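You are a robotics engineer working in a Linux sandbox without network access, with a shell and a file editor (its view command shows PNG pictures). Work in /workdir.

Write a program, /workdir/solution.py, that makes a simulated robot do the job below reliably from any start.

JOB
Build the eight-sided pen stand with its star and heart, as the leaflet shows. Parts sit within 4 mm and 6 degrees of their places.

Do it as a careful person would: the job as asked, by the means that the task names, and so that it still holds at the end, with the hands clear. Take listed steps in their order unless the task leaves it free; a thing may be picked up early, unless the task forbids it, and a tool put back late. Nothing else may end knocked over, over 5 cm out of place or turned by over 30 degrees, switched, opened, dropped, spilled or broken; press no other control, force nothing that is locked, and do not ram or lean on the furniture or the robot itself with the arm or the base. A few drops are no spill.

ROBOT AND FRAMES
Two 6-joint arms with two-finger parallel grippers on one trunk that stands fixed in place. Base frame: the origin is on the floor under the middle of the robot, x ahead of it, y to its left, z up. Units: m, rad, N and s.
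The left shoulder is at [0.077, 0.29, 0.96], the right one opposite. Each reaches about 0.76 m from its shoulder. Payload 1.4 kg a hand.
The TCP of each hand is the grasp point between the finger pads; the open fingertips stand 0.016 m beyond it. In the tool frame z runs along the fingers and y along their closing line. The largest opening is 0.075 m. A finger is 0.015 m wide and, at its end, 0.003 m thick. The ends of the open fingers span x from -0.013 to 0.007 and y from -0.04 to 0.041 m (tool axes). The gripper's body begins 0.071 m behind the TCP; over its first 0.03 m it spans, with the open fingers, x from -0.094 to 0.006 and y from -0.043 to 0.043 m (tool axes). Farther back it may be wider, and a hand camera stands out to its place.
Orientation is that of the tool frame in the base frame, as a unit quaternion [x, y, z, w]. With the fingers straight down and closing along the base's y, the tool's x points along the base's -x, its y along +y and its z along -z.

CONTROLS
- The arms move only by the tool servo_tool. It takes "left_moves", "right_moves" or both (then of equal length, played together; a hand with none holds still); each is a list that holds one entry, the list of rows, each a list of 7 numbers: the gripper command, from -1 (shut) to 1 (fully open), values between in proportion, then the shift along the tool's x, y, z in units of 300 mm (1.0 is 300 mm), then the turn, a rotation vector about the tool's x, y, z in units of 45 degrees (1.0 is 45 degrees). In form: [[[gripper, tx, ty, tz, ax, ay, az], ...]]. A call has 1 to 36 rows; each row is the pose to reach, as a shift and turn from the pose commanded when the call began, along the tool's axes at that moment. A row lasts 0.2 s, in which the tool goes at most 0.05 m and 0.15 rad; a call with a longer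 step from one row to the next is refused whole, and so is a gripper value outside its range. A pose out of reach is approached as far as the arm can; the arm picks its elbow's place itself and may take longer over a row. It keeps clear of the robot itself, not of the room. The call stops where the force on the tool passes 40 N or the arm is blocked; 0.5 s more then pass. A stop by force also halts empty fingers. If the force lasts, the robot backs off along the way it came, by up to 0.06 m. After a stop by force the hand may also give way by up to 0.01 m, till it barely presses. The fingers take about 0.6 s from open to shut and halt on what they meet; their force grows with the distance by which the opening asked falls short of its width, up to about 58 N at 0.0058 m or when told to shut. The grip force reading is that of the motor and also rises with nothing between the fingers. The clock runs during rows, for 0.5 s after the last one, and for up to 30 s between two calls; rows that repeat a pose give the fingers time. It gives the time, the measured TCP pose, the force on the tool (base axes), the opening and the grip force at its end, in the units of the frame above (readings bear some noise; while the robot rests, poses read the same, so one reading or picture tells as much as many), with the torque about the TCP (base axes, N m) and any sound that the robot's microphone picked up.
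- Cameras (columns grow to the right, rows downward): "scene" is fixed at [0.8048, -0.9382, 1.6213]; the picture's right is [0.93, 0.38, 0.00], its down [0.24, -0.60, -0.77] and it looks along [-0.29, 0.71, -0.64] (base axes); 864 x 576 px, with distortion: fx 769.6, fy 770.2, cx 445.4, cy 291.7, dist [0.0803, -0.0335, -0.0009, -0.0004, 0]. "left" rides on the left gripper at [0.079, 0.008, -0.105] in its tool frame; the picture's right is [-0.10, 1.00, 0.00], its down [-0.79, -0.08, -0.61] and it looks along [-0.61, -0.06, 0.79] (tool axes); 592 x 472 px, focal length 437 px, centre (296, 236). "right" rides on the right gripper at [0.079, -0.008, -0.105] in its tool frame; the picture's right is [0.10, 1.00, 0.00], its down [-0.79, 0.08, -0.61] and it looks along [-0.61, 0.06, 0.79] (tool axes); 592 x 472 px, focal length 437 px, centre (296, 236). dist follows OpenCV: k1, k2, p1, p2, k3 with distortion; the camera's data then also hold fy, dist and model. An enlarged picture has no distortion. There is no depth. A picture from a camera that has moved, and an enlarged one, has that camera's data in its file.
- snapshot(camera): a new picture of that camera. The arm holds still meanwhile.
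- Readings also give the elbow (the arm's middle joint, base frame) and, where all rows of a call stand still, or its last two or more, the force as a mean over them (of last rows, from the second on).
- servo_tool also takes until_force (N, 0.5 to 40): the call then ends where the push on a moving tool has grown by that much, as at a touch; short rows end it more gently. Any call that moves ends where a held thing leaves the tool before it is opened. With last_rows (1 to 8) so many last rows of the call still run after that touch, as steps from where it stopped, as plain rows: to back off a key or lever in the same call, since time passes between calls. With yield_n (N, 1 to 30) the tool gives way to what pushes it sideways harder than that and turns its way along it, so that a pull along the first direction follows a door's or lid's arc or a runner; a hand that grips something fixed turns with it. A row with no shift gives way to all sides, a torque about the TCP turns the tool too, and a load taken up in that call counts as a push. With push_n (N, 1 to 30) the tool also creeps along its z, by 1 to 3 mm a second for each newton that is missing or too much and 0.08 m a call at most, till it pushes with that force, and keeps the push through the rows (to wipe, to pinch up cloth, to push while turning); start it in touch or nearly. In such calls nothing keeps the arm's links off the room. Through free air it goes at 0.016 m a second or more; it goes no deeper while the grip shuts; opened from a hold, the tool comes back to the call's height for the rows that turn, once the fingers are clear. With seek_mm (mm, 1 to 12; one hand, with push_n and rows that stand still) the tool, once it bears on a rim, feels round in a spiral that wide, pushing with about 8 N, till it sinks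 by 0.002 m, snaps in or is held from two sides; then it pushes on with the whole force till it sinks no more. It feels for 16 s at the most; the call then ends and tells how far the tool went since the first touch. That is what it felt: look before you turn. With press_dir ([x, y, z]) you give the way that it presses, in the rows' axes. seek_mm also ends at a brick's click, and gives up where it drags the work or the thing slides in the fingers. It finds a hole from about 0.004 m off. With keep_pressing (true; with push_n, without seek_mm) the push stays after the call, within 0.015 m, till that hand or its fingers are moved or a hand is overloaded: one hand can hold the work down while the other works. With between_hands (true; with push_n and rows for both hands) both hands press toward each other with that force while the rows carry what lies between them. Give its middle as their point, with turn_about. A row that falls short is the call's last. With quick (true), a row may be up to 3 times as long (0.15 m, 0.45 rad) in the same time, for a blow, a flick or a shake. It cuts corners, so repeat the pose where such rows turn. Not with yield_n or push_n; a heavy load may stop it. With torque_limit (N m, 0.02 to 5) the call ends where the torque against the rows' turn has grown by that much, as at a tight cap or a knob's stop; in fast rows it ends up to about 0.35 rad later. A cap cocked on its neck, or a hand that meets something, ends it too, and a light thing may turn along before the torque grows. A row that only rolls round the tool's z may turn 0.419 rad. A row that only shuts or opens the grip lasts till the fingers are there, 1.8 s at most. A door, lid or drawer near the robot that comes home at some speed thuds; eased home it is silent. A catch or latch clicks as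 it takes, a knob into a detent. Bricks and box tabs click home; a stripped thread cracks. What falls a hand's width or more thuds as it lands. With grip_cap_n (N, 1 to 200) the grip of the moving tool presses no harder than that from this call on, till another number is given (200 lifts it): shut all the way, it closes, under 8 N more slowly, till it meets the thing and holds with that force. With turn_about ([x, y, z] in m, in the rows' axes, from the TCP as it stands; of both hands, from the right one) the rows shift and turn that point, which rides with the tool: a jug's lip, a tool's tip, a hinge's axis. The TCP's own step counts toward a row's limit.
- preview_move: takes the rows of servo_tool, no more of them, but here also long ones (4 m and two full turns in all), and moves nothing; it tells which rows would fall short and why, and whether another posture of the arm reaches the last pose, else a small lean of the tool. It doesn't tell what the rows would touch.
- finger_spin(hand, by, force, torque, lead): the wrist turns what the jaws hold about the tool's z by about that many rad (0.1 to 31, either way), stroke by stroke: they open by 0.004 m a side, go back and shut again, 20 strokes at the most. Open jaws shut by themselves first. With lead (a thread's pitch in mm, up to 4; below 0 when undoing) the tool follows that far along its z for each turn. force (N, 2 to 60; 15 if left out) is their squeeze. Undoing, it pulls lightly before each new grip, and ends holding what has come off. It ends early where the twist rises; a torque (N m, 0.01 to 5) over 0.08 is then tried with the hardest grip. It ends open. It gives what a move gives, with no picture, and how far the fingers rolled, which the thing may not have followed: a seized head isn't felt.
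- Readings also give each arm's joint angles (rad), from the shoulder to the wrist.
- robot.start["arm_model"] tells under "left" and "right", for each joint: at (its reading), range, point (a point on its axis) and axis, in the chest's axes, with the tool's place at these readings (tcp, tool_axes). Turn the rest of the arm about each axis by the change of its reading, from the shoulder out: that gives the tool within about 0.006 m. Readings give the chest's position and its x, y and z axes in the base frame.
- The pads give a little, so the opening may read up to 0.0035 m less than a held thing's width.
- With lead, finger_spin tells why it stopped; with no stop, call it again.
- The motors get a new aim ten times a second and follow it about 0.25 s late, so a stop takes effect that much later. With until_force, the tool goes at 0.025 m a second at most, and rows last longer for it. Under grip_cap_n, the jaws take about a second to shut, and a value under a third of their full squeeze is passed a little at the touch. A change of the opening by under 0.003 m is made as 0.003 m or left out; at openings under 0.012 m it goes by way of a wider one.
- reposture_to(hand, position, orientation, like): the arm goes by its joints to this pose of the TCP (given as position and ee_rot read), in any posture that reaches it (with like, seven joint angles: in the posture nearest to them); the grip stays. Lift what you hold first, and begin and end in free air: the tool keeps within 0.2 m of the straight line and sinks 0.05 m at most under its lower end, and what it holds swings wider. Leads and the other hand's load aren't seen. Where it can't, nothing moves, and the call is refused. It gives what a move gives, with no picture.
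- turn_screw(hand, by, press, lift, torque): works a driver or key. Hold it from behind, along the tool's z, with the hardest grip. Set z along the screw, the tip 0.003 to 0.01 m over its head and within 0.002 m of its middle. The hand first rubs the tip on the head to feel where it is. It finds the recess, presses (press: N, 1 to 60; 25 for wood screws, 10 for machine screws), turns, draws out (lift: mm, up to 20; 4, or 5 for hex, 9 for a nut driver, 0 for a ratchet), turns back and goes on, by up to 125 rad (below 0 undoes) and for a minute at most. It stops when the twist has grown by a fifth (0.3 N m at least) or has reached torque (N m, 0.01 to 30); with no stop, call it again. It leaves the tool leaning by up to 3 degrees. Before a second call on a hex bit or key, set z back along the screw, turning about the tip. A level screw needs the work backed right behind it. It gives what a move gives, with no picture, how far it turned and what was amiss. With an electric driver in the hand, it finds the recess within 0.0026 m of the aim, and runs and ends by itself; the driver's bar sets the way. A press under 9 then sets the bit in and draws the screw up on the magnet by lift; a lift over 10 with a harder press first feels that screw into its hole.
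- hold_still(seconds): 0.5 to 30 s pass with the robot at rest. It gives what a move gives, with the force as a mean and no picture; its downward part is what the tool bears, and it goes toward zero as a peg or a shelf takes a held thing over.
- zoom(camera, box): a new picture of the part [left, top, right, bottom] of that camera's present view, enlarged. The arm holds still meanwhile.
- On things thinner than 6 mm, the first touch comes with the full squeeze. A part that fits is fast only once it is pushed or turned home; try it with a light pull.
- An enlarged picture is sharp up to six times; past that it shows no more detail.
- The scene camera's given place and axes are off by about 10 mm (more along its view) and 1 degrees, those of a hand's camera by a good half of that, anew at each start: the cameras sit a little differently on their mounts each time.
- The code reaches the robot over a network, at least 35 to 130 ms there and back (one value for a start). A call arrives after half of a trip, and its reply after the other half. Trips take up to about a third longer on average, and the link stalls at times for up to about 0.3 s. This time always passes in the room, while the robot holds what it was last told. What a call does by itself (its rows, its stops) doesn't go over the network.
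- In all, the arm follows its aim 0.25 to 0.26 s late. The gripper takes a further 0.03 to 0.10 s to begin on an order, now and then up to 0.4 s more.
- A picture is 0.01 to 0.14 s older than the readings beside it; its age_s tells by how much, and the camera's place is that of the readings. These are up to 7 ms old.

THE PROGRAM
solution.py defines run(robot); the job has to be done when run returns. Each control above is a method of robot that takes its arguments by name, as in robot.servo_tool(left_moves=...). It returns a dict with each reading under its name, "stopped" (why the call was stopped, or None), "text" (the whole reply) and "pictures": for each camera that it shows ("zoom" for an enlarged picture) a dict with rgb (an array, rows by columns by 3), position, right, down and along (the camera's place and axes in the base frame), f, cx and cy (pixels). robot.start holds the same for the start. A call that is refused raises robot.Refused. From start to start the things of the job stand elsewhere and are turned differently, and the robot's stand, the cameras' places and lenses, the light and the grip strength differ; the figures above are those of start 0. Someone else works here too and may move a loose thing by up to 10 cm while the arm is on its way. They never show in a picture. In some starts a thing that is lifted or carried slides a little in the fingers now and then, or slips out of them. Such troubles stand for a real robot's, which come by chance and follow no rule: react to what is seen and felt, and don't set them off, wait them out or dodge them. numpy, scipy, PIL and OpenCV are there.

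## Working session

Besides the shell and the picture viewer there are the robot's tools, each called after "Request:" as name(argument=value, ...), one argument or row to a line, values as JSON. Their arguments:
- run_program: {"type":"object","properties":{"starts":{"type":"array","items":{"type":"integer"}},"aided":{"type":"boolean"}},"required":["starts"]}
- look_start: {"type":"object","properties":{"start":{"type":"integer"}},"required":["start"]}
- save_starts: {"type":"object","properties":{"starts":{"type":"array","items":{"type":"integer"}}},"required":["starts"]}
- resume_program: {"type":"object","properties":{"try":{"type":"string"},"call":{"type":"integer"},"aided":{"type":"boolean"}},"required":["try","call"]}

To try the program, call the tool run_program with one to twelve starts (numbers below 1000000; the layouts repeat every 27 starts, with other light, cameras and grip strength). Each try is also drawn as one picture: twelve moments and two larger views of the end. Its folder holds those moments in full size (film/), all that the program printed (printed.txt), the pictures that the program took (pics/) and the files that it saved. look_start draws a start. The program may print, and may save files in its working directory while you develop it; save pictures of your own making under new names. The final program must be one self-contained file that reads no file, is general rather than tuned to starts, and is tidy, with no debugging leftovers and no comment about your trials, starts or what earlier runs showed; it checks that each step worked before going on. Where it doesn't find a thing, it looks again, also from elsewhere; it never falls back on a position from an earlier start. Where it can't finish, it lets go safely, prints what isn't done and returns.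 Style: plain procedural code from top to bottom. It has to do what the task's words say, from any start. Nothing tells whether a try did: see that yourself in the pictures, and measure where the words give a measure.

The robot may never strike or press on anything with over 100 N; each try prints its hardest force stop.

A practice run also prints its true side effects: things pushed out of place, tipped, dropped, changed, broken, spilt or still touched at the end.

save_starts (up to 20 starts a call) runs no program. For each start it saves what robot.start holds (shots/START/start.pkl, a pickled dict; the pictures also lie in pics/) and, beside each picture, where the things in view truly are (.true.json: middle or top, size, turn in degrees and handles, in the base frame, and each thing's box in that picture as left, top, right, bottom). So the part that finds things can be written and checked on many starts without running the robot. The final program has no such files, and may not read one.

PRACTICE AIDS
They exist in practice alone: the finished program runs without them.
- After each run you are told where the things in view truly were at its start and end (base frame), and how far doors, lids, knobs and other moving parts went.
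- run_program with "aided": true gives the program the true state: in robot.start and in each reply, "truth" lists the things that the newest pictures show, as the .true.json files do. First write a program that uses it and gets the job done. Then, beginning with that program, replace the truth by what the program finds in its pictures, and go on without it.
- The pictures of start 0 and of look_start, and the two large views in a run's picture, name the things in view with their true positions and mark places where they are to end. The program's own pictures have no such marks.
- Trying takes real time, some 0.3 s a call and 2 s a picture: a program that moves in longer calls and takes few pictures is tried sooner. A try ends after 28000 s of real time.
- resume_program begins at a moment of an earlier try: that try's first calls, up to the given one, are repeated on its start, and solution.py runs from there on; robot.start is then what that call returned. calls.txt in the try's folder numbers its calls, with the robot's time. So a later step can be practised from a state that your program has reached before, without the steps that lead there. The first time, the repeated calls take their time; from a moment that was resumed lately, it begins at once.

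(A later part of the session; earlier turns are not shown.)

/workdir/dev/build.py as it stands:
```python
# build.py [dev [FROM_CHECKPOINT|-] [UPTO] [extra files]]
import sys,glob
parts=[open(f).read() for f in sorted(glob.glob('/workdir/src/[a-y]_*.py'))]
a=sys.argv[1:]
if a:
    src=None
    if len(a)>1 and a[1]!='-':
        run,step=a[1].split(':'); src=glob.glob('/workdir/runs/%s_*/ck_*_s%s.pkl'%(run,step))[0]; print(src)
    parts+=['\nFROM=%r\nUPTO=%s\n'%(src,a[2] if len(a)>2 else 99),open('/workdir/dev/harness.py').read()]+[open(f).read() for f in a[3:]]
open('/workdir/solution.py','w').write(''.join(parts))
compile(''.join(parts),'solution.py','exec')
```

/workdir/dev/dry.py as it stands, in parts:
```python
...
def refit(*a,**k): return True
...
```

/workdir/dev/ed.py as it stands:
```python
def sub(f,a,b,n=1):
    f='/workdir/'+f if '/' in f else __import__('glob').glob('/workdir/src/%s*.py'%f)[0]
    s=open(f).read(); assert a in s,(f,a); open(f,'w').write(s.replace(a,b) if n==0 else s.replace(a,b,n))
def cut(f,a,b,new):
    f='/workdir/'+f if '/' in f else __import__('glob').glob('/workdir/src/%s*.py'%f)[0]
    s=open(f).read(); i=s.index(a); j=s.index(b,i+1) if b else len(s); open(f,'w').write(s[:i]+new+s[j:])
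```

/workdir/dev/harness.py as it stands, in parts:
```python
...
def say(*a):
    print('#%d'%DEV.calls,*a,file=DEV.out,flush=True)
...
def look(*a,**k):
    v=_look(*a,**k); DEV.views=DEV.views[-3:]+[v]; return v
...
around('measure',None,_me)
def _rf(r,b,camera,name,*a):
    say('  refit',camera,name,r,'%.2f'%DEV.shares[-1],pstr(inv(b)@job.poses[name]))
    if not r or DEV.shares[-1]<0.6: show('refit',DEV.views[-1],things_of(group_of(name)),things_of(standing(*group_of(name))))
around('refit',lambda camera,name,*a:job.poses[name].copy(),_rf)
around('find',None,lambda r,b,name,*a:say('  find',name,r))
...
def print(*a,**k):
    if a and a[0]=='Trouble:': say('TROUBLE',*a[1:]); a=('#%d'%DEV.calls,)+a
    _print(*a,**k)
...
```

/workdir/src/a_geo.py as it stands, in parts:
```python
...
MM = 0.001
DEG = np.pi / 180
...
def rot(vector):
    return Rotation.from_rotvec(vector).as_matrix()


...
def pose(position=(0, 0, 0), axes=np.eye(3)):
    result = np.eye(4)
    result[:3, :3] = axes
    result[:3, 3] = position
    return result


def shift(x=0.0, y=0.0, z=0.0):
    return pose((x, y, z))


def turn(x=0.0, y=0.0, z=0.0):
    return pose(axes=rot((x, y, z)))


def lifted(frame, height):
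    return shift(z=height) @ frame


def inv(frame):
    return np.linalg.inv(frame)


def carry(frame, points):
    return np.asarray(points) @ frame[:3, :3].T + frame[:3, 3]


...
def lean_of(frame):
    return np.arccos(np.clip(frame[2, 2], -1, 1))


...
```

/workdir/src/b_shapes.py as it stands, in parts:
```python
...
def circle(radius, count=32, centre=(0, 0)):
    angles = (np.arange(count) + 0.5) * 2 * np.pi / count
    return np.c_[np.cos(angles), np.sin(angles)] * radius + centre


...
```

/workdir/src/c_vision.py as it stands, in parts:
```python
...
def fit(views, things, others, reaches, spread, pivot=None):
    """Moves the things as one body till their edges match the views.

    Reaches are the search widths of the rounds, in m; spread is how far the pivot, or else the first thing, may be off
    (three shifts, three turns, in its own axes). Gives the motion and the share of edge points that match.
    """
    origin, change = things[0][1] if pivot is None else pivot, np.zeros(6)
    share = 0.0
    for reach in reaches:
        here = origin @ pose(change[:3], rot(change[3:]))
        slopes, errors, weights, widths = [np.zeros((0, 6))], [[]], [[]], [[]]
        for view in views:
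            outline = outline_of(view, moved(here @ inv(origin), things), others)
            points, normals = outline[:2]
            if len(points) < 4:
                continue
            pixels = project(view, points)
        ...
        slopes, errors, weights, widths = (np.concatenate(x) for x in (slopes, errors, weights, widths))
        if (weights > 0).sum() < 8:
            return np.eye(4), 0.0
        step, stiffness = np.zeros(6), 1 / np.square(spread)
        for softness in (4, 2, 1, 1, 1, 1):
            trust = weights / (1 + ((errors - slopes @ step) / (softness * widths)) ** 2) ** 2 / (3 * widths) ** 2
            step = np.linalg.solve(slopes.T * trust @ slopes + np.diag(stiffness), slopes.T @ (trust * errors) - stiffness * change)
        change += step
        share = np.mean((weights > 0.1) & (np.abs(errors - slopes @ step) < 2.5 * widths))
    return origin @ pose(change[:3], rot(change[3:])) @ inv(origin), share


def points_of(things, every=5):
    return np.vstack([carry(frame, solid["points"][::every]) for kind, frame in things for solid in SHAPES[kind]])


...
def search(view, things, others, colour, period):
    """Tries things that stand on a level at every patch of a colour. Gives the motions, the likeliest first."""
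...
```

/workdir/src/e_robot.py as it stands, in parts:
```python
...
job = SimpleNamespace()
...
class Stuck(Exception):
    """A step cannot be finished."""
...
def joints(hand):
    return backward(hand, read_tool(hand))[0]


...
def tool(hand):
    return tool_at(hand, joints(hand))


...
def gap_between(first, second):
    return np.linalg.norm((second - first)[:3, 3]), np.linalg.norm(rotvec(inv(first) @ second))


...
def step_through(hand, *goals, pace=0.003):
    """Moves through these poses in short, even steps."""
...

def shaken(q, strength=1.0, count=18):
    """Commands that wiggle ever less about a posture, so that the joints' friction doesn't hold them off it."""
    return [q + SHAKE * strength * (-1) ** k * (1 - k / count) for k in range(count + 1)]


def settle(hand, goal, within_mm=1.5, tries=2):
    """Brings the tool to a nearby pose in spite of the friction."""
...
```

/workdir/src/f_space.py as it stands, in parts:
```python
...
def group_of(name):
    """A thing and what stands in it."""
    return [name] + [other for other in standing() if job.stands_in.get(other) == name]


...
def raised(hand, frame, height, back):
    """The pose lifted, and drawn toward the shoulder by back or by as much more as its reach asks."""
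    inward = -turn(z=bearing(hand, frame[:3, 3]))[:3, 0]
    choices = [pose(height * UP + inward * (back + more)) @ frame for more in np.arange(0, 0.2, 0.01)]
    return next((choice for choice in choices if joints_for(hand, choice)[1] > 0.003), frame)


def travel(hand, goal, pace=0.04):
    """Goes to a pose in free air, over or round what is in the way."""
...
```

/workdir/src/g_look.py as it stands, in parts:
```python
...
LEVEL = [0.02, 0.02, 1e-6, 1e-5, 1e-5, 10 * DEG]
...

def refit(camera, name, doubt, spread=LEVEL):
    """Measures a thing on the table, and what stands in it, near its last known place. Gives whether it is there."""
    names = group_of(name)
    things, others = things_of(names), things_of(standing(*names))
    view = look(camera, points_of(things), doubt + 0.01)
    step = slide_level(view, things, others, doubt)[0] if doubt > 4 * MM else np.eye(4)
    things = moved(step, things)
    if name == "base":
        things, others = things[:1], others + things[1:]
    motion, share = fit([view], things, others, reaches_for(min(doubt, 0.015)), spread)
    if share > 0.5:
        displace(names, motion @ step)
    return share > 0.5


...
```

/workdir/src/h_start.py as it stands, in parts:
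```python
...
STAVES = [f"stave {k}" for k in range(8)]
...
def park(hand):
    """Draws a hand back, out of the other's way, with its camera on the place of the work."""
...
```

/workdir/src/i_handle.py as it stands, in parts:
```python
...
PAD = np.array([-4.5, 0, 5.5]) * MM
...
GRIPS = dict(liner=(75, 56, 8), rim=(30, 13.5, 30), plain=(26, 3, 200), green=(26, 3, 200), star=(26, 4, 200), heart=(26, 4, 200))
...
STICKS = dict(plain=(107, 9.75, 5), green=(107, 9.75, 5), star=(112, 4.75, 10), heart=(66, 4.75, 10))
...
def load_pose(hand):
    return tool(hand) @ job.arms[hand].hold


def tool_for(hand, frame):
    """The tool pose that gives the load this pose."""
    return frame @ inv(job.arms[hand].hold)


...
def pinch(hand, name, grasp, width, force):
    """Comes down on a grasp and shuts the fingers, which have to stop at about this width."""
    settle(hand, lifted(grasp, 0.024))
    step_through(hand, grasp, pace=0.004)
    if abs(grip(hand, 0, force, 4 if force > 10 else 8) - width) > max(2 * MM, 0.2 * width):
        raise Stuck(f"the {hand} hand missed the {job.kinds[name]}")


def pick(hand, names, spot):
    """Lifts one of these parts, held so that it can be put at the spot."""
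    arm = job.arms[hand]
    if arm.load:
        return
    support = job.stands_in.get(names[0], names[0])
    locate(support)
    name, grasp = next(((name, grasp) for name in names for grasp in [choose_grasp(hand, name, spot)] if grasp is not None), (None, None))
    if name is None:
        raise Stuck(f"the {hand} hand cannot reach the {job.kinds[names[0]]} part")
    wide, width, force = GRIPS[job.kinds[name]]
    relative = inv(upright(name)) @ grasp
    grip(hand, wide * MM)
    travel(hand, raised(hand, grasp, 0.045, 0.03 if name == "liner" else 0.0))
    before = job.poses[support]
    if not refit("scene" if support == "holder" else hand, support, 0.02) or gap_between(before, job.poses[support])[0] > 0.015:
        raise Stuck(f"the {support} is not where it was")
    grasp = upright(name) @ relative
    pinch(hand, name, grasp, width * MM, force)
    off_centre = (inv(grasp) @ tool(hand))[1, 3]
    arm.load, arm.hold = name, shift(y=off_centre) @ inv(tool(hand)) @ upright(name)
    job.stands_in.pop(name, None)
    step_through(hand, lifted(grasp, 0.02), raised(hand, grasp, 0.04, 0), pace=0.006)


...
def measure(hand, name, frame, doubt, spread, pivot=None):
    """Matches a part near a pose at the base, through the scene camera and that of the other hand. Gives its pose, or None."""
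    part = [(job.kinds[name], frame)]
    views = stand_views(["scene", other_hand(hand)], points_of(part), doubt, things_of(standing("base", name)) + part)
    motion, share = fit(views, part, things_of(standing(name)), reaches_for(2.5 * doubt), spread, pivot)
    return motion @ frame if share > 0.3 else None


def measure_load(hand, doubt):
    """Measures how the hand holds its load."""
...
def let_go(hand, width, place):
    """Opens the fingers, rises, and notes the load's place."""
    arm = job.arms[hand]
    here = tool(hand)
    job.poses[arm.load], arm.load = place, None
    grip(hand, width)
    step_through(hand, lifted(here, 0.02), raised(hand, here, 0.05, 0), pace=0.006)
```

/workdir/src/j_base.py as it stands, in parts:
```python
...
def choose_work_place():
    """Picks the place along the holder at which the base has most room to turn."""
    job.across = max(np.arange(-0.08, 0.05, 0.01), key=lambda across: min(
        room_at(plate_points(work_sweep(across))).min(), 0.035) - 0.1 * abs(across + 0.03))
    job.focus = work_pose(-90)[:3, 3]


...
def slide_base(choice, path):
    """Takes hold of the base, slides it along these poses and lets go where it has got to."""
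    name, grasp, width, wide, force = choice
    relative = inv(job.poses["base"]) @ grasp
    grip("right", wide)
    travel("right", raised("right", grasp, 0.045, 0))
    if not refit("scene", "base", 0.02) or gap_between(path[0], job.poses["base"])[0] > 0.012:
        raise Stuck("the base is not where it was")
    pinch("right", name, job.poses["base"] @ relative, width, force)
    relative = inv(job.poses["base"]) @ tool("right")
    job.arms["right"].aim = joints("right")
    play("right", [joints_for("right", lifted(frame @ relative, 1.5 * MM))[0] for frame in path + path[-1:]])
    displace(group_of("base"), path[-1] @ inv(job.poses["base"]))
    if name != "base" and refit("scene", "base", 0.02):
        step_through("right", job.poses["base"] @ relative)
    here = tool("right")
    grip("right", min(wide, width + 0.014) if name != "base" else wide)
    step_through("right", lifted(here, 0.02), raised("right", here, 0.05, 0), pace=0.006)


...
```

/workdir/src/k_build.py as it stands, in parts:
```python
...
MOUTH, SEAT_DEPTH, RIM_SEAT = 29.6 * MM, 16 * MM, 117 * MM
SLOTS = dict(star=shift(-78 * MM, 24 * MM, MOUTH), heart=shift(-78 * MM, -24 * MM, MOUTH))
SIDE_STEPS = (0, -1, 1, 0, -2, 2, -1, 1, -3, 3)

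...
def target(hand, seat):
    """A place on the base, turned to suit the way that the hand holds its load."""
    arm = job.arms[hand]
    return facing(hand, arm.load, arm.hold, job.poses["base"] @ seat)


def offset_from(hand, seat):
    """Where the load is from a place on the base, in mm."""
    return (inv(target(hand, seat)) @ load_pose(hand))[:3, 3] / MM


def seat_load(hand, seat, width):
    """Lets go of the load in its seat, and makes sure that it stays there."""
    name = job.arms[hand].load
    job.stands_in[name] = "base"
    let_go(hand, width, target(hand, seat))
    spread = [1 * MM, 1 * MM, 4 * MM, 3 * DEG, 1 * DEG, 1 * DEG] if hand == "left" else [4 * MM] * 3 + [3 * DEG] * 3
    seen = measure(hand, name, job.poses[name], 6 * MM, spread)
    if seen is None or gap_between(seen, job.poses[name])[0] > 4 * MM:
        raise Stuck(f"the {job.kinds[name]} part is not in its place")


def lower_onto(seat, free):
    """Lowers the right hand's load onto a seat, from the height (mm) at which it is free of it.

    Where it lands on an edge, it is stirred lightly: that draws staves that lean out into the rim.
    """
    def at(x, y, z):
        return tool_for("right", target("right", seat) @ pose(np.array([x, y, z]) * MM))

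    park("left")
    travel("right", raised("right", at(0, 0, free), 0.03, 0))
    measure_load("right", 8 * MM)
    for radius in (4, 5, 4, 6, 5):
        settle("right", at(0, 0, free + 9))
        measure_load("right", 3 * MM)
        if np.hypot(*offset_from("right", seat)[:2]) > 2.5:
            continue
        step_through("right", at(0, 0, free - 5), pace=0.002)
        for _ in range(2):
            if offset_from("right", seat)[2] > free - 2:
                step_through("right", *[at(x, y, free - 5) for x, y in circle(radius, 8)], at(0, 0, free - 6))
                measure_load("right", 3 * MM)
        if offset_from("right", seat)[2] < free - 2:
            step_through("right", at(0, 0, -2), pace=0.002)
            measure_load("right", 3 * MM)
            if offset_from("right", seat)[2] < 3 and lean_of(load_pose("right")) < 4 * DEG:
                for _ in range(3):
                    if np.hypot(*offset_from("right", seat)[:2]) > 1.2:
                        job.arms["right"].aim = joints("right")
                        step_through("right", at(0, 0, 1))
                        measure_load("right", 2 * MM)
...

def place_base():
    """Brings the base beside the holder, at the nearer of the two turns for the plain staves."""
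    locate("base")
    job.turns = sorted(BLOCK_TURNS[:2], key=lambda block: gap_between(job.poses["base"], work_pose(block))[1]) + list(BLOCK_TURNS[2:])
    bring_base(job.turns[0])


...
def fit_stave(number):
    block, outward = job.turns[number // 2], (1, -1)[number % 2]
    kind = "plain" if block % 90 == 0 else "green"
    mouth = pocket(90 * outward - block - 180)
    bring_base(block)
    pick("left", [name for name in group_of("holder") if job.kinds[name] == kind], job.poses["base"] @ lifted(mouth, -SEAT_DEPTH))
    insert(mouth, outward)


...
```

```bash
cd /workdir && cat > tmp/e.py <<'E'
exec(open('dev/ed.py').read())
sub('c_','''    share = 0.0
    for reach''','''    shares = []
    for reach''')
sub('c_','''        share = np.mean((weights > 0.1) & (np.abs(errors - slopes @ step) < 2.5 * widths))
    return origin @ pose(change[:3], rot(change[3:])) @ inv(origin), share''','''        shares.append(np.mean((weights > 0.1) & (np.abs(errors - slopes @ step) < 2.5 * widths)))
    return origin @ pose(change[:3], rot(change[3:])) @ inv(origin), max(shares[-3:])''')
sub('e_','''def shaken(''','''def nudge(hand, goal):
    """Moves to a nearby pose from where the tool has really got to."""
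    job.arms[hand].aim = joints(hand)
    step_through(hand, goal, pace=0.002)


def shaken(''')
sub('i_','''    step_through(hand, grasp, pace=0.004)
''','''    step_through(hand, grasp, pace=0.004)
    if gap_between(tool(hand), grasp)[0] > 3.5 * MM:
        nudge(hand, grasp)
''')
sub('i_','refit("scene" if support == "holder" else hand, support, 0.02)','refit(support, 0.02)')
sub('g_','def refit(camera, name, doubt, spread=LEVEL):','def refit(name, doubt, spread=LEVEL):')
sub('g_','view = look(camera, points_of(things), doubt + 0.01)','view = look("scene", points_of(things), doubt + 0.01)')
for f in ('g_','j_'): sub(f,'refit("scene", ','refit(',0)
sub('dev/harness.py','def _rf(r,b,camera,name,*a):','def _rf(r,b,name,*a):')
sub('dev/harness.py',"say('  refit',camera,name","say('  refit',name")
sub('dev/harness.py',"lambda camera,name,*a:job.poses","lambda name,*a:job.poses")
sub('h_','''    job.focus =''','''    job.fitted = set()
    job.focus =''')
cut('k_','def seat_load','def place_base','''def seat_load(hand, seat, width):
    """Stands the load straight in its seat, lets go of it, and makes sure that it stays so."""
    arm, name = job.arms[hand], job.arms[hand].load
    for _ in range(3):
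        measure_load(hand, 2 * MM)
        top = inv(target(hand, seat)) @ load_pose(hand) @ shift(z=carry(inv(arm.hold), PAD)[2])
        if np.hypot(*top[:2, 3]) < 1.5 * MM:
            break
        nudge(hand, tool_for(hand, lifted(target(hand, seat), 1.5 * MM)))
    job.stands_in[name] = "base"
    let_go(hand, width, target(hand, seat))
    spread = [1 * MM, 1 * MM, 4 * MM, 3 * DEG, 3 * DEG, 1 * DEG] if hand == "left" else [4 * MM] * 3 + [3 * DEG] * 3
    seen = measure(hand, name, job.poses[name], 6 * MM, spread)
    if seen is None:
        raise Stuck(f"the {job.kinds[name]} part is lost")
    middle = shift(z=points_of([(job.kinds[name], np.eye(4))])[:, 2].max() / 2)
    far, turned = gap_between(seen @ middle, job.poses[name] @ middle)
    if far > 3.5 * MM or turned > 5 * DEG:
        job.poses[name] = seen
        raise Stuck(f"the {job.kinds[name]} part sits crooked")
    job.fitted.add(name)


def lower_onto(seat, free):
    """Lowers the right hand's load onto a seat, from the height (mm) at which it is free of it.

    Where it lands on an edge, it is stirred lightly: that draws staves that lean out into the rim.
    """
    def at(x, y, z):
        return tool_for("right", target("right", seat) @ pose(np.array([x, y, z]) * MM))

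    park("left")
    travel("right", raised("right", at(0, 0, free), 0.03, 0))
    measure_load("right", 8 * MM)
    for _ in range(6):
        settle("right", at(0, 0, free + 9))
        measure_load("right", 3 * MM)
        if np.hypot(*offset_from("right", seat)[:2]) > 2.5:
            continue
        step_through("right", at(0, 0, free - 5), pace=0.002)
        centre = np.zeros(2)
        for radius in (5, 7):
            offset = offset_from("right", seat)
            if offset[2] > free - 2:
                centre -= 0.7 * offset[:2]
                step_through("right", *[at(x, y, free - 4) for x, y in circle(radius, 8, centre)], at(*centre, free - 5))
        if offset_from("right", seat)[2] < free - 2:
            step_through("right", at(0, 0, -2), pace=0.002)
            measure_load("right", 3 * MM)
            if offset_from("right", seat)[2] < 3 and lean_of(load_pose("right")) < 4 * DEG:
                return seat_load("right", seat, GRIPS[job.arms["right"].load][0] * MM)
        step_through("right", lifted(tool("right"), 0.012))
    raise Stuck(f"the {job.arms['right'].load} does not go down on its seat")


def insert(mouth, way):
    """Puts the foot of the left hand's load into a narrow hole, coming from one side of it (way).

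    The foot lands with its far corner in the hole, and is pushed forward till the rest follows.
    """
    _, half_width, lean = STICKS[job.kinds[job.arms["left"].load]]

    def at(x, y, z, leaning):
        low_corner = half_width * np.sin(leaning * lean * DEG)
        return tool_for("left", target("left", mouth) @ pose(np.array([x, way * y, z + low_corner]) * MM)
                        @ turn(-way * leaning * 2 * DEG, leaning * lean * DEG, 0))

    park("right")
    travel("left", raised("left", at(-3, 32, 0, 0), 0.026, 0))
    step_through("left", at(-3, 22, 20, 0))
    measure_load("left", 8 * MM)
    for side in SIDE_STEPS:
        step_through("left", at(-3, side + 7, 13, 1), pace=0.005)
        for _ in range(3):
            nudge("left", at(-3, side, 8, 1))
            measure_load("left", 2 * MM)
            x, y, _ = offset_from("left", mouth)
            if abs(x + 3) < 2.5 and abs(way * y - side) < 0.8:
                break
        nudge("left", at(-2.5, side, -3, 1))
        for push in (1.5, 4.5, 7.5):
            x, _, z = offset_from("left", mouth)
            if x < 0.5 and z > -3:
                step_through("left", at(push, side, -5, 0.9), pace=0.001)
        if offset_from("left", mouth)[2] < -2.5:
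            step_through("left", at(0, 0, -10, 0.2), at(0, 0, -14, 0))
            if offset_from("left", mouth)[2] < -8:
                return seat_load("left", lifted(mouth, -SEAT_DEPTH), 0.014)
        step_through("left", at(-3, side, 10, 1), pace=0.004)
    raise Stuck(f"the {job.kinds[job.arms['left'].load]} part does not go into its hole")


''')
sub('k_','SIDE_STEPS = (0, -1, 1, 0, -2, 2, -1, 1, -3, 3)','SIDE_STEPS = (-0.4, -0.4, -1.4, 0.6, -0.4, -2.4, 1.6, -1.4, 0.6)')
sub('k_','''    pick("left", [name for name in group_of("holder") if job.kinds[name] == kind], job.poses["base"] @ lifted(mouth, -SEAT_DEPTH))''',
'''    names = [name for name in STAVES if job.kinds[name] == kind and name not in job.fitted]
    begun = [name for name in names if job.stands_in.get(name) != "holder"]
    pick("left", begun or names, job.poses["base"] @ lifted(mouth, -SEAT_DEPTH))''')
E
python3 tmp/e.py && python3 dev/build.py dev - && cat > dev/taps.py <<'E'
import sys,re
for r in sys.argv[1:]:
    step=None; cur=[]; hov=0; pm=False
    def flush():
        global cur,hov
        if len(cur)>1:
            u=[c for i,c in enumerate(cur) if i==0 or c!=cur[i-1]]
            print('  s%s #%d h%d '%(step,n,hov)+' >'.join('%5.1f%5.1f%5.1f'%tuple(c) for c in u)); hov=0
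        cur=[]
    for l in open(r+'/log.txt'):
        if '=====' in l: flush(); step=l.split()[2]; hov=0
        if 'offset' in l:
            n=int(l.split()[0][1:]); v=[float(x) for x in re.search(r'offset \[(.*?)\]',l).group(1).split()]
            if pm: flush(); hov+=1
            cur.append(v)
        pm='measure' in l
        if 'TROUBLE' in l: flush(); print('  ',l.strip()[:130])
    flush()
E
cat > dev/sum.py <<'E'
import sys,re,glob
for r in sorted(glob.glob('runs/%s_*'%sys.argv[1])):
    L=open(r+'/log.txt').read().split('\n'); marks=[int(l.split()[0][1:]) for l in L if '=====' in l]+[int(L[-2].split()[0][1:])]
    print(r[5:],'calls/step',[b-a for a,b in zip(marks,marks[1:])])
    print('   min shares: refit',sorted(float(l.split('True')[1].split()[0]) for l in L if 'refit' in l and 'True' in l)[:3],
      'measure',sorted(float(re.search(r'\[(.*?)\]',l).group(1).split()[-1]) for l in L if 'measure' in l)[:3],
      'confirm',sorted(float(re.search(r'\[(.*?)\]',l).group(1).split()[-1]) for l in L if 'confirm' in l)[:3])
    for l in L:
        if any(k in l for k in('SOUND','ASIDE','False')): print('   ',l[:140])
E
```

```text
(no output)
```

Request:
run_program(
  starts=[4,5,6,7,8,9,10,11],
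  aided=true,
)

```text
start 4: the program ran to its end; ended at 960 s after 592 calls; force stops 0; side effects: none; picture: runs/022_start4/film.png
truly, at the start (base frame, m): pen stand base middle [0.642, -0.039, 0.76], turned -132.0 degrees; card liner middle [0.778, -0.102, 0.776], turned -32.0 degrees; eight-sided rim middle [0.672, -0.201, 0.749], turned -4.0 degrees; card star middle [0.539, 0.214, 0.814], turned -45.0 degrees; card heart middle [0.58, 0.171, 0.784], turned -45.0 degrees; plain stave middle [0.408, 0.077, 0.803], turned -45.0 degrees; green stave middle [0.44, 0.11, 0.803], turned -45.0 degrees; plain stave middle [0.479, 0.072, 0.803], turned -45.0 degrees; green stave middle [0.447, 0.039, 0.803], turned -45.0 degrees; plain stave middle [0.511, 0.105, 0.803], turned -45.0 degrees; green stave middle [0.473, 0.143, 0.803], turned -45.0 degrees; plain stave middle [0.505, 0.176, 0.803], turned -45.0 degrees; green stave middle [0.543, 0.138, 0.803], turned -45.0 degrees; stave holder middle [0.49, 0.122, 0.75], turned -45.0 degrees
truly, at the end (base frame, m): pen stand base middle [0.561, -0.009, 0.76], turned 19.0 degrees; card liner middle [0.586, -0.001, 0.806], turned -158.0 degrees; eight-sided rim middle [0.587, -0.001, 0.866], turned 18.0 degrees; card star middle [0.504, -0.001, 0.822], turned 19.0 degrees; card heart middle [0.52, -0.048, 0.792], turned 19.0 degrees; plain stave middle [0.616, 0.009, 0.811], turned -71.0 degrees; green stave middle [0.599, 0.026, 0.811], turned -26.0 degrees; plain stave middle [0.596, -0.031, 0.811], turned -161.0 degrees; green stave middle [0.614, -0.015, 0.811], turned -116.0 degrees; plain stave middle [0.576, 0.028, 0.811], turned -161.0 degrees; green stave middle [0.573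, -0.029, 0.811], turned -26.0 degrees; plain stave middle [0.557, -0.011, 0.811], turned -71.0 degrees; green stave middle [0.559, 0.012, 0.811], turned -116.0 degrees; stave holder middle [0.488, 0.124, 0.75], turned -45.0 degrees
#518 Trouble: the star part sits crooked
#592 FINAL cali r1 a-67 z30 t0, eiri r1 a-37 z117 t0, cast r82 a161 z14 t3, cahe r81 a-163 z14 t0, plst r32 a-2 z14 t0, grst r30 a44 z14 t1, plst r32 a-90 z14 t0, grst r32 a-46 z14 t0, plst r30 a90 z14 t1, grst r31 a-133 z14 t0, plst r30 a-179 z14 t1, grst r29 a136 z14 t1
#592 end 1059s

start 5: the program ran to its end; ended at 1127 s after 749 calls; force stops 0; side effects: none; picture: runs/022_start5/film.png
truly, at the start (base frame, m): pen stand base middle [0.626, -0.047, 0.76], turned -36.0 degrees; card liner middle [0.659, -0.221, 0.776], turned 112.0 degrees; eight-sided rim middle [0.532, -0.141, 0.749], turned -144.0 degrees; card star middle [0.505, 0.106, 0.814], turned -46.0 degrees; card heart middle [0.546, 0.062, 0.784], turned -46.0 degrees; plain stave middle [0.372, -0.028, 0.803], turned -46.0 degrees; green stave middle [0.405, 0.004, 0.803], turned -46.0 degrees; plain stave middle [0.443, -0.034, 0.803], turned -46.0 degrees; green stave middle [0.41, -0.066, 0.803], turned -46.0 degrees; plain stave middle [0.476, -0.002, 0.803], turned -46.0 degrees; green stave middle [0.438, 0.037, 0.803], turned -46.0 degrees; plain stave middle [0.471, 0.069, 0.803], turned -46.0 degrees; green stave middle [0.509, 0.03, 0.803], turned -46.0 degrees; stave holder middle [0.455, 0.015, 0.75], turned -46.0 degrees
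truly, at the end (base frame, m): pen stand base middle [0.524, -0.116, 0.76], turned 10.0 degrees; card liner middle [0.55, -0.112, 0.806], turned 89.0 degrees; eight-sided rim middle [0.553, -0.112, 0.866], turned -171.0 degrees; card star middle [0.468, -0.099, 0.822], turned 10.0 degrees; card heart middle [0.478, -0.15, 0.792], turned 9.0 degrees; plain stave middle [0.555, -0.143, 0.811], turned -170.0 degrees; green stave middle [0.568, -0.086, 0.811], turned -36.0 degrees; plain stave middle [0.581, -0.106, 0.811], turned -80.0 degrees; green stave middle [0.575, -0.13, 0.811], turned -125.0 degrees; plain stave middle [0.52, -0.117, 0.811], turned -80.0 degrees; green stave middle [0.532, -0.137, 0.811], turned -35.0 degrees; plain stave middle [0.545, -0.081, 0.811], turned -170.0 degrees; green stave middle [0.525, -0.095, 0.811], turned -125.0 degrees; stave holder middle [0.451, 0.018, 0.75], turned -46.0 degrees
#523 Trouble: the star part is not where the left hand should hold it
#646 Trouble: the star part does not go into its hole
#689 Trouble: the heart part is not where the left hand should hold it
#749 FINAL cali r1 a-63 z30 t0, eiri r3 a-19 z117 t0, cast r83 a161 z14 t3, cahe r81 a-162 z14 t2, plst r32 a-90 z14 t0, grst r31 a44 z14 t0, plst r32 a-0 z14 t0, grst r31 a-46 z14 t0, plst r30 a-179 z14 t2, grst r31 a-135 z14 t1, plst r31 a89 z14 t0, grst r30 a136 z14 t2
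#749 end 1312s

start 6: the program ran to its end; ended at 126 s after 67 calls; force stops 0; side effects: ps liner is still touched; picture: runs/022_start6/film.png
truly, at the start (base frame, m): pen stand base middle [0.562, -0.216, 0.76], turned 131.0 degrees; card liner middle [0.61, -0.093, 0.776], turned -158.0 degrees; eight-sided rim middle [0.743, -0.221, 0.749], turned 50.0 degrees; card star middle [0.515, 0.139, 0.814], turned -47.0 degrees; card heart middle [0.555, 0.094, 0.784], turned -47.0 degrees; plain stave middle [0.38, 0.007, 0.803], turned -47.0 degrees; green stave middle [0.413, 0.038, 0.803], turned -47.0 degrees; plain stave middle [0.45, -0.001, 0.803], turned -47.0 degrees; green stave middle [0.417, -0.033, 0.803], turned -47.0 degrees; plain stave middle [0.484, 0.031, 0.803], turned -47.0 degrees; green stave middle [0.447, 0.07, 0.803], turned -47.0 degrees; plain stave middle [0.48, 0.101, 0.803], turned -47.0 degrees; green stave middle [0.517, 0.062, 0.803], turned -47.0 degrees; stave holder middle [0.463, 0.048, 0.75], turned -47.0 degrees; pen stand leaflet middle [0.734, 0.111, 0.873], turned -45.0 degrees
truly, at the end (base frame, m): pen stand base middle [0.562, -0.216, 0.76], turned 131.0 degrees; card liner middle [0.289, -0.388, 0.98], turned -134.0 degrees; eight-sided rim middle [0.743, -0.221, 0.749], turned 50.0 degrees; card star middle [0.515, 0.139, 0.814], turned -47.0 degrees; card heart middle [0.555, 0.094, 0.784], turned -47.0 degrees; plain stave middle [0.38, 0.007, 0.803], turned -47.0 degrees; green stave middle [0.413, 0.038, 0.803], turned -47.0 degrees; plain stave middle [0.45, -0.001, 0.803], turned -47.0 degrees; green stave middle [0.417, -0.033, 0.803], turned -47.0 degrees; plain stave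 middle [0.484, 0.031, 0.803], turned -47.0 degrees; green stave middle [0.447, 0.07, 0.803], turned -47.0 degrees; plain stave middle [0.48, 0.101, 0.803], turned -47.0 degrees; green stave middle [0.517, 0.062, 0.803], turned -47.0 degrees; stave holder middle [0.463, 0.048, 0.75], turned -47.0 degrees
#47 Trouble: the right hand finds no free way
#54 Trouble: the right hand gets no hold on the base
#59 Trouble: the right hand gets no hold on the base
#64 Trouble: the right hand gets no hold on the base
#64 GAVE UP the base is in reach
#67 FINAL 
#67 end 133s

start 7: the program ran to its end; ended at 836 s after 496 calls; force stops 0; side effects: none; picture: runs/022_start7/film.png
truly, at the start (base frame, m): pen stand base middle [0.517, -0.011, 0.76], turned -145.0 degrees; card liner middle [0.762, -0.132, 0.776], turned 11.0 degrees; eight-sided rim middle [0.626, -0.208, 0.749], turned 92.0 degrees; card star middle [0.456, 0.212, 0.814], turned -40.0 degrees; card heart middle [0.501, 0.173, 0.784], turned -40.0 degrees; plain stave middle [0.338, 0.065, 0.803], turned -40.0 degrees; green stave middle [0.367, 0.1, 0.803], turned -40.0 degrees; plain stave middle [0.408, 0.066, 0.803], turned -40.0 degrees; green stave middle [0.379, 0.03, 0.803], turned -40.0 degrees; plain stave middle [0.438, 0.101, 0.803], turned -40.0 degrees; green stave middle [0.396, 0.136, 0.803], turned -40.0 degrees; plain stave middle [0.425, 0.171, 0.803], turned -40.0 degrees; green stave middle [0.467, 0.137, 0.803], turned -40.0 degrees; stave holder middle [0.415, 0.116, 0.75], turned -40.0 degrees; pen stand leaflet middle [0.727, 0.164, 0.873], turned -48.0 degrees
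truly, at the end (base frame, m): pen stand base middle [0.49, -0.022, 0.76], turned 11.0 degrees; card liner middle [0.516, -0.017, 0.806], turned -100.0 degrees; eight-sided rim middle [0.518, -0.018, 0.866], turned 104.0 degrees; card star middle [0.435, -0.011, 0.822], turned 11.0 degrees; card heart middle [0.443, -0.055, 0.792], turned 11.0 degrees; plain stave middle [0.546, -0.01, 0.811], turned -79.0 degrees; green stave middle [0.532, 0.01, 0.811], turned -34.0 degrees; plain stave middle [0.521, -0.047, 0.811], turned -169.0 degrees; green stave middle [0.541, -0.034, 0.811], turned -124.0 degrees; plain stave middle [0.509, 0.013, 0.811], turned -169.0 degrees; green stave middle [0.498, -0.043, 0.811], turned -34.0 degrees; plain stave middle [0.485, -0.022, 0.811], turned -78.0 degrees; green stave middle [0.49, 0.0, 0.811], turned -123.0 degrees; stave holder middle [0.413, 0.117, 0.75], turned -40.0 degrees; pen stand leaflet middle [0.727, 0.164, 0.873], turned -48.0 degrees
#47 Trouble: the right hand missed the base
#496 FINAL cali r0 a-6 z30 t0, eiri r3 a-32 z117 t0, cast r81 a165 z14 t3, cahe r82 a-163 z14 t1, plst r31 a2 z14 t0, grst r32 a48 z14 t0, plst r30 a-91 z14 t0, grst r31 a-45 z14 t0, plst r31 a91 z14 t1, grst r31 a-135 z14 t0, plst r31 a178 z14 t1, grst r31 a135 z14 t1
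#496 end 887s

start 8: the program ran to its end; ended at 866 s after 532 calls; force stops 0; side effects: ps star is still touched; picture: runs/022_start8/film.png
truly, at the start (base frame, m): pen stand base middle [0.579, -0.061, 0.76], turned 48.0 degrees; card liner middle [0.737, -0.282, 0.776], turned -29.0 degrees; eight-sided rim middle [0.697, -0.127, 0.749], turned -52.0 degrees; card star middle [0.455, 0.109, 0.814], turned -44.0 degrees; card heart middle [0.497, 0.067, 0.784], turned -44.0 degrees; plain stave middle [0.326, -0.029, 0.803], turned -44.0 degrees; green stave middle [0.358, 0.004, 0.803], turned -44.0 degrees; plain stave middle [0.397, -0.033, 0.803], turned -44.0 degrees; green stave middle [0.365, -0.067, 0.803], turned -44.0 degrees; plain stave middle [0.429, 0.0, 0.803], turned -44.0 degrees; green stave middle [0.39, 0.037, 0.803], turned -44.0 degrees; plain stave middle [0.422, 0.07, 0.803], turned -44.0 degrees; green stave middle [0.461, 0.033, 0.803], turned -44.0 degrees; stave holder middle [0.408, 0.017, 0.75], turned -44.0 degrees
truly, at the end (base frame, m): pen stand base middle [0.499, -0.1, 0.76], turned 9.0 degrees; card liner middle [0.525, -0.097, 0.806], turned -45.0 degrees; eight-sided rim middle [0.528, -0.097, 0.866], turned -82.0 degrees; card star middle [0.283, 0.233, 0.968], turned -54.0 degrees; card heart middle [0.496, 0.068, 0.784], turned -44.0 degrees; plain stave middle [0.529, -0.127, 0.811], turned -171.0 degrees; green stave middle [0.543, -0.072, 0.811], turned -36.0 degrees; plain stave middle [0.556, -0.091, 0.811], turned -82.0 degrees; green stave middle [0.55, -0.115, 0.811], turned -126.0 degrees; plain stave middle [0.495, -0.101, 0.811], turned -81.0 degrees; green stave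 middle [0.506, -0.121, 0.811], turned -37.0 degrees; plain stave middle [0.52, -0.066, 0.811], turned -172.0 degrees; green stave middle [0.501, -0.078, 0.811], turned -126.0 degrees; stave holder middle [0.407, 0.018, 0.75], turned -44.0 degrees
#478 Trouble: the star part sits crooked
#501 Trouble: the star part is not where the left hand should hold it
#514 Trouble: the star part is not where the left hand should hold it
#527 Trouble: the star part is not where the left hand should hold it
#527 GAVE UP the star is in
#532 FINAL cali r1 a-82 z30 t0, eiri r3 a-27 z117 t0, plst r31 a-91 z14 t0, grst r30 a44 z14 t1, plst r32 a-0 z14 t0, grst r32 a-46 z14 t0, plst r30 a-179 z14 t1, grst r31 a-136 z14 t0, plst r30 a90 z14 t2, grst r30 a134 z14 t2
#532 end 1006s

start 9: the program crashed; ended at 695 s after 423 calls; force stops 0; side effects: none; picture: runs/022_start9/film.png
truly, at the start (base frame, m): pen stand base middle [0.637, 0.027, 0.76], turned 40.0 degrees; card liner middle [0.511, -0.076, 0.776], turned 21.0 degrees; eight-sided rim middle [0.734, -0.084, 0.749], turned 47.0 degrees; card star middle [0.525, 0.209, 0.814], turned -37.0 degrees; card heart middle [0.571, 0.172, 0.784], turned -37.0 degrees; plain stave middle [0.414, 0.056, 0.803], turned -37.0 degrees; green stave middle [0.441, 0.093, 0.803], turned -37.0 degrees; plain stave middle [0.484, 0.061, 0.803], turned -37.0 degrees; green stave middle [0.457, 0.024, 0.803], turned -37.0 degrees; plain stave middle [0.512, 0.097, 0.803], turned -37.0 degrees; green stave middle [0.469, 0.13, 0.803], turned -37.0 degrees; plain stave middle [0.496, 0.167, 0.803], turned -37.0 degrees; green stave middle [0.54, 0.134, 0.803], turned -37.0 degrees; stave holder middle [0.489, 0.111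, 0.75], turned -37.0 degrees
truly, at the end (base frame, m): pen stand base middle [0.57, -0.016, 0.76], turned 20.0 degrees; card liner middle [0.594, -0.007, 0.806], turned -22.0 degrees; eight-sided rim middle [0.734, -0.084, 0.749], turned 47.0 degrees; card star middle [0.525, 0.21, 0.814], turned -37.0 degrees; card heart middle [0.571, 0.172, 0.784], turned -37.0 degrees; plain stave middle [0.605, -0.037, 0.811], turned -160.0 degrees; green stave middle [0.614, 0.111, 0.742], turned -23.0 degrees; plain stave middle [0.626, 0.005, 0.811], turned -70.0 degrees; green stave middle [0.625, -0.021, 0.811], turned -115.0 degrees; plain stave middle [0.562, -0.019, 0.811], turned -70.0 degrees; green stave middle [0.468, 0.131, 0.803], turned -37.0 degrees; plain stave middle [0.582, 0.024, 0.811], turned -160.0 degrees; green stave middle [0.563, 0.007, 0.811], turned -115.0 degrees; stave holder middle [0.488, 0.112, 0.75], turned -37.0 degrees
#414 STOP stopped in row 27 (left hand): the held thing left the tool; the commanded pose is now the measured one
#414 Trouble: the left arm was stopped: stopped in row 27 (left hand): the held thing left the tool; the commanded pose is now the measured one
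Traceback (most recent call last):
  File "solution.py", line 1579, in run
    if not attempt(step,arguments): shout('GAVE UP',aim); break
           ~~~~~~~^^^^^^^^^^^^^^^^
  File "solution.py", line 1455, in attempt
    step(*arguments)
    ~~~~^^^^^^^^^^^^
  File "solution.py", line 1410, in fit_stave
    pick("left", begun or names, job.poses["base"] @ lifted(mouth, -SEAT_DEPTH))
    ~~~~^^^^^^^^^^^^^^^^^^^^^^^^^^^^^^^^^^^^^^^^^^^^^^^^^^^^^^^^^^^^^^^^^^^^^^^^
  File "solution.py", line 1038, in pick
    locate(support)
    ~~~~~~^^^^^^^^^
  File "solution.py", line 856, in locate
    if not refit(name, 0.02) and not find(name):
                                     ~~~~^^^^^^
  File "solution.py", line 1516, in g
    try: r=f(*a,**k)
           ~^^^^^^^^
  File "solution.py", line 846, in find
    for guess in search(look("scene"), things_of(names), things_of(standing(*names)), KEY_COLOUR[name], PERIOD[name])[:3]:
                                                                                      ~~~~~~~~~~^^^^^^
KeyError: 'stave 5'

start 10: the program ran to its end; ended at 887 s after 550 calls; force stops 0; side effects: none; picture: runs/022_start10/film.png
truly, at the start (base frame, m): pen stand base middle [0.603, 0.008, 0.76], turned 174.0 degrees; card liner middle [0.493, -0.129, 0.776], turned -15.0 degrees; eight-sided rim middle [0.661, -0.198, 0.749], turned 102.0 degrees; card star middle [0.515, 0.225, 0.814], turned -45.0 degrees; card heart middle [0.556, 0.181, 0.784], turned -45.0 degrees; plain stave middle [0.384, 0.089, 0.803], turned -45.0 degrees; green stave middle [0.416, 0.121, 0.803], turned -45.0 degrees; plain stave middle [0.454, 0.083, 0.803], turned -45.0 degrees; green stave middle [0.422, 0.051, 0.803], turned -45.0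 degrees; plain stave middle [0.487, 0.116, 0.803], turned -45.0 degrees; green stave middle [0.449, 0.154, 0.803], turned -45.0 degrees; plain stave middle [0.481, 0.186, 0.803], turned -45.0 degrees; green stave middle [0.519, 0.148, 0.803], turned -45.0 degrees; stave holder middle [0.466, 0.133, 0.75], turned -45.0 degrees; pen stand leaflet middle [0.734, 0.182, 0.873], turned -45.0 degrees
truly, at the end (base frame, m): pen stand base middle [0.525, -0.002, 0.76], turned 18.0 degrees; card liner middle [0.55, 0.006, 0.806], turned -138.0 degrees; eight-sided rim middle [0.551, 0.007, 0.866], turned 105.0 degrees; card star middle [0.468, 0.007, 0.822], turned 18.0 degrees; card heart middle [0.483, -0.041, 0.792], turned 18.0 degrees; plain stave middle [0.58, 0.016, 0.811], turned -72.0 degrees; green stave middle [0.564, 0.035, 0.811], turned -27.0 degrees; plain stave middle [0.559, -0.023, 0.811], turned -162.0 degrees; green stave middle [0.578, -0.009, 0.811], turned -117.0 degrees; plain stave middle [0.54, 0.036, 0.811], turned -162.0 degrees; green stave middle [0.536, -0.021, 0.811], turned -27.0 degrees; plain stave middle [0.521, -0.003, 0.811], turned -72.0 degrees; green stave middle [0.522, 0.02, 0.811], turned -118.0 degrees; stave holder middle [0.462, 0.135, 0.75], turned -45.0 degrees
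#488 Trouble: the heart part is not where the left hand should hold it
#491 Trouble: the left hand finds no free way
#550 FINAL cali r0 a-25 z30 t0, eiri r2 a19 z117 t0, cast r82 a161 z14 t3, cahe r82 a-163 z14 t0, plst r32 a0 z14 t1, grst r32 a46 z14 t1, plst r30 a-90 z14 t1, grst r32 a-46 z14 t1, plst r32 a90 z14 t0, grst r30 a-135 z14 t1, plst r30 a179 z14 t1, grst r31 a135 z14 t1
#550 end 971s

start 11: the program ran to its end; ended at 60 s after 33 calls; force stops 0; side effects: none; picture: runs/022_start11/film.png
truly, at the start (base frame, m): pen stand base middle [0.605, -0.089, 0.76], turned -48.0 degrees; card liner middle [0.557, -0.192, 0.776], turned -28.0 degrees; eight-sided rim middle [0.685, -0.311, 0.749], turned 63.0 degrees; card star middle [0.5, 0.095, 0.814], turned -43.0 degrees; card heart middle [0.542, 0.053, 0.784], turned -43.0 degrees; plain stave middle [0.373, -0.046, 0.803], turned -43.0 degrees; green stave middle [0.405, -0.012, 0.803], turned -43.0 degrees; plain stave middle [0.444, -0.049, 0.803], turned -43.0 degrees; green stave middle [0.413, -0.083, 0.803], turned -43.0 degrees; plain stave middle [0.475, -0.015, 0.803], turned -43.0 degrees; green stave middle [0.436, 0.022, 0.803], turned -43.0 degrees; plain stave middle [0.467, 0.055, 0.803], turned -43.0 degrees; green stave middle [0.507, 0.019, 0.803], turned -43.0 degrees; stave holder middle [0.454, 0.001, 0.75], turned -43.0 degrees
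truly, at the end (base frame, m): pen stand base middle [0.605, -0.089, 0.76], turned -48.0 degrees; card liner middle [0.557, -0.192, 0.776], turned -28.0 degrees; eight-sided rim middle [0.685, -0.311, 0.749], turned 63.0 degrees; card star middle [0.5, 0.095, 0.814], turned -43.0 degrees; card heart middle [0.542, 0.053, 0.784], turned -43.0 degrees; plain stave middle [0.373, -0.046, 0.803], turned -43.0 degrees; green stave middle [0.405, -0.012, 0.803], turned -43.0 degrees; plain stave middle [0.444, -0.049, 0.803], turned -43.0 degrees; green stave middle [0.413, -0.083, 0.803], turned -43.0 degrees; plain stave middle [0.475, -0.015, 0.803], turned -43.0 degrees; green stave middle [0.436, 0.022, 0.803], turned -43.0 degrees; plain stave middle [0.467, 0.055, 0.803], turned -43.0 degrees; green stave middle [0.507, 0.019, 0.803], turned -43.0 degrees; stave holder middle [0.454, 0.001, 0.75], turned -43.0 degrees
#8 Trouble: the liner is not to be seen
#16 Trouble: the liner is not to be seen
#23 Trouble: the liner is not to be seen
#31 Trouble: the liner is not to be seen
#31 GAVE UP the parts are found
#33 FINAL 
#33 end 72s
```

```bash
cd /workdir; python3 dev/sum.py 022 2>&1 | cut -c1-200 | grep -v "start11" | head -60; python3 dev/taps.py runs/022_start7 runs/022_start10 | cut -c1-150
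```

```text
022_start10 calls/step [34, 16, 27, 28, 28, 57, 28, 50, 32, 49, 32, 36, 29, 104]
   min shares: refit [0.72, 0.77, 0.78] measure [25.2, 47.2, 64.9] confirm [80.3, 89.1, 89.4]
   min shares: refit [0.96, 0.97, 0.97] measure [] confirm []
    #7   refit liner False 0.00 (0.0 0.0 0.0 | 0.0 0.0 0.0)
    #8   refit liner False 0.10 (0.0 0.0 0.0 | 0.0 0.0 0.0)
    #8   find liner False
    #15   refit liner False 0.00 (0.0 0.0 0.0 | 0.0 0.0 0.0)
    #16   refit liner False 0.16 (0.0 0.0 0.0 | 0.0 0.0 0.0)
    #16   find liner False
    #23   refit liner False 0.00 (0.0 0.0 0.0 | 0.0 0.0 0.0)
    #23   find liner False
    #30   refit liner False 0.00 (0.0 0.0 0.0 | 0.0 0.0 0.0)
    #31   refit liner False 0.15 (0.0 0.0 0.0 | 0.0 0.0 0.0)
    #31   find liner False
022_start4 calls/step [34, 17, 28, 45, 36, 79, 27, 47, 39, 66, 25, 43, 69, 37]
   min shares: refit [0.76, 0.76, 0.81] measure [45.0, 64.6, 68.8] confirm [77.9, 88.9, 89.2]
022_start5 calls/step [34, 51, 25, 27, 39, 47, 35, 79, 45, 50, 38, 31, 170, 78]
   min shares: refit [0.69, 0.72, 0.74] measure [19.0, 26.1, 31.9] confirm [87.6, 88.0, 89.3]
    #38 ASIDE rim
    #69   refit base False 0.41 (0.0 0.0 0.0 | 0.0 0.0 0.0)
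022_start6 calls/step [34, 33]
   min shares: refit [0.94, 0.94, 0.94] measure [] confirm []
    #38 ASIDE liner
022_start7 calls/step [36, 35, 26, 29, 27, 47, 27, 46, 32, 48, 32, 30, 47, 34]
   min shares: refit [0.78, 0.78, 0.83] measure [78.6, 81.8, 82.5] confirm [84.2, 86.6, 92.2]
    #54   refit base False 0.04 (0.0 -0.0 -0.0 | 0.0 -0.0 0.0)
022_start8 calls/step [36, 16, 29, 33, 29, 50, 26, 49, 42, 75, 32, 33, 82]
   min shares: refit [0.77, 0.77, 0.85] measure [22.2, 24.6, 26.3] confirm [91.9, 92.6, 94.3]
022_start9 calls/step [32, 33, 31, 37, 46, 51, 59, 49, 32, 52]
Traceback (most recent call last):
  File "/workdir/dev/sum.py", line 6, in <module>
    'measure',sorted(float(re.search(r'\[(.*?)\]',l).group(1).split()[-1]) for l in L if 'measure' in l)[:3],
              ~~~~~~^^^^^^^^^^^^^^^^^^^^^^^^^^^^^^^^^^^^^^^^^^^^^^^^^^^^^^^^^^^^^^^^^^^^^^^^^^^^^^^^^^^^
  File "/workdir/dev/sum.py", line 6, in <genexpr>
    'measure',sorted(float(re.search(r'\[(.*?)\]',l).group(1).split()[-1]) for l in L if 'measure' in l)[:3],
                           ^^^^^^^^^^^^^^^^^^^^^^^^^^^^^^^
AttributeError: 'NoneType' object has no attribute 'group'
   #47 TROUBLE the right hand missed the base
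  s2 #90 h1  -1.4  0.3 21.2 >  1.6 -0.4  8.4
  s3 #120 h2  -1.2 -0.7  7.2 > -0.8 -0.2 -2.8 > -0.5 -0.4 -5.8 >  0.3 -0.6-15.1
  s4 #147 h1  -4.0 -0.2  6.3 > -2.3 -0.4 -0.6 > -2.1 -0.1 -1.4 > -0.1  0.6 -4.6 > -0.2  0.1-14.8
  s5 #194 h2  -2.8  0.0  8.6 > -1.4  0.0 -0.3 > -0.1 -0.7 -4.4 >  0.4 -0.5-13.1
  s6 #221 h1  -3.0 -0.1  7.0 > -2.0  1.1 -1.0 > -1.9  0.8 -1.1 >  0.1  0.7 -5.4 > -0.1  0.0-14.8
  s7 #267 h1  -2.4 -0.4  7.9 > -2.1 -0.5 -1.1 > -1.4 -0.4 -1.8 >  0.2 -0.4 -4.6 > -0.1 -0.4-14.0
  s8 #299 h3  -1.4 -0.0  8.5 > -0.9  0.1 -0.9 >  0.0 -0.1 -4.2 > -0.3  0.1-13.8
  s9 #347 h2  -2.5 -0.6  8.7 > -2.0 -0.7  0.1 >  0.4 -0.5 -7.1 >  0.8 -0.2-13.7
  s10 #379 h3  -2.4 -0.5 11.9 > -0.5  1.3  1.4 > -0.3  0.4 -4.0 > -0.1 -0.4-14.7
  s11 #407 h1  -1.1  2.2 20.7 >  1.7  1.0  9.5 >  0.2 -0.6  5.6
  s12 #443 h2  -2.8  0.6  6.4 > -2.6  0.2 -0.4 >  0.9  0.1 -2.4
  s12 #450 h1  -3.2 -0.1  9.5 > -2.2 -0.2 -0.6 >  1.1 -0.1 -1.4
  s12 #456 h2  -2.5  1.2  7.1 > -1.4  0.1 -2.5 >  0.8  0.4 -3.3 > -0.6 -1.4-13.6
  s13 #484 h1  -2.0  0.7  7.0 > -1.3 -0.4 -2.6 > -0.1 -0.5 -2.9 > -0.4 -0.3 -3.7 > -1.6 -2.4-14.4
  s2 #70 h1  -1.6  1.1 17.3 >  0.2 -0.4  6.2
  s3 #99 h2  -2.4 -0.8  8.2 > -0.8 -0.4 -5.3 > -0.3 -0.2-13.4
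  s4 #127 h1  -3.8 -0.4  4.7 > -2.8  0.3 -1.4 > -3.3  0.1 -2.2 >  0.1  1.7 -3.5 > -0.4  0.9-14.4
  s5 #184 h1  -3.4 -0.6  7.0 > -1.8  0.4 -4.1 > -0.9  0.4-13.9
  s6 #212 h1  -4.6 -0.0  4.8 > -5.1  0.3 -1.8 > -5.0  0.5 -2.6 > -0.1  0.8 -5.1 > -0.1  0.7-15.3
  s7 #262 h3  -3.8  0.2  5.6 > -0.3 -0.3  0.6 > -0.9  0.0 -5.2 > -0.0  0.8-13.4
  s8 #294 h3  -1.4 -0.4  6.3 > -1.0  1.0 -4.3 > -0.2  0.1-14.4
  s9 #343 h3  -1.5  0.9  5.6 > -0.6 -1.0 -1.8 >  0.0 -0.7 -5.1 >  0.1 -0.6-13.4
  s10 #375 h3  -5.2 -0.4  7.3 > -0.5 -0.7 -6.0 >  0.4 -0.6-14.1
  s11 #406 h1  -1.6  0.9 17.6 >  0.7  0.5  9.8 >  3.4 -0.4 10.2 > -2.3 -0.3  4.0
  s12 #437 h1  -4.8  0.5  7.0 > -2.7 -1.3 -1.0 > -0.8 -0.0 -5.6 > -2.7 -0.6-14.7
  s13 #474 h2  -3.9 -0.3 12.6 > -1.2 -1.5  1.0 >  2.9 -2.9  0.9
  s13 #483 h3  -7.9  3.1  6.6 > -2.5 -3.5  1.5 >  0.2 -1.8  1.3 >  4.6 -0.5 -0.1
   #488 TROUBLE the heart part is not where the left hand should hold it
   #491 TROUBLE the left hand finds no free way
  s13 #519 h3  -6.2  5.9  7.1 > -7.6  6.2  0.5 > -4.3  6.3  1.0 > -3.2  5.8  0.9 > -2.6  5.4  0.1
  s13 #534 h3  -1.1 -3.5 14.3 > -4.7  0.8  0.3 > -2.1  1.8  1.0 > -0.9  2.1  0.1 > -0.1  1.8 -0.2
  s13 #538 h1  -4.9  2.0  1.5 > -4.8  2.2  1.4 > -0.3  0.1  1.1 > -0.4  2.0 -7.9 > -1.9  0.2-15.5
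```

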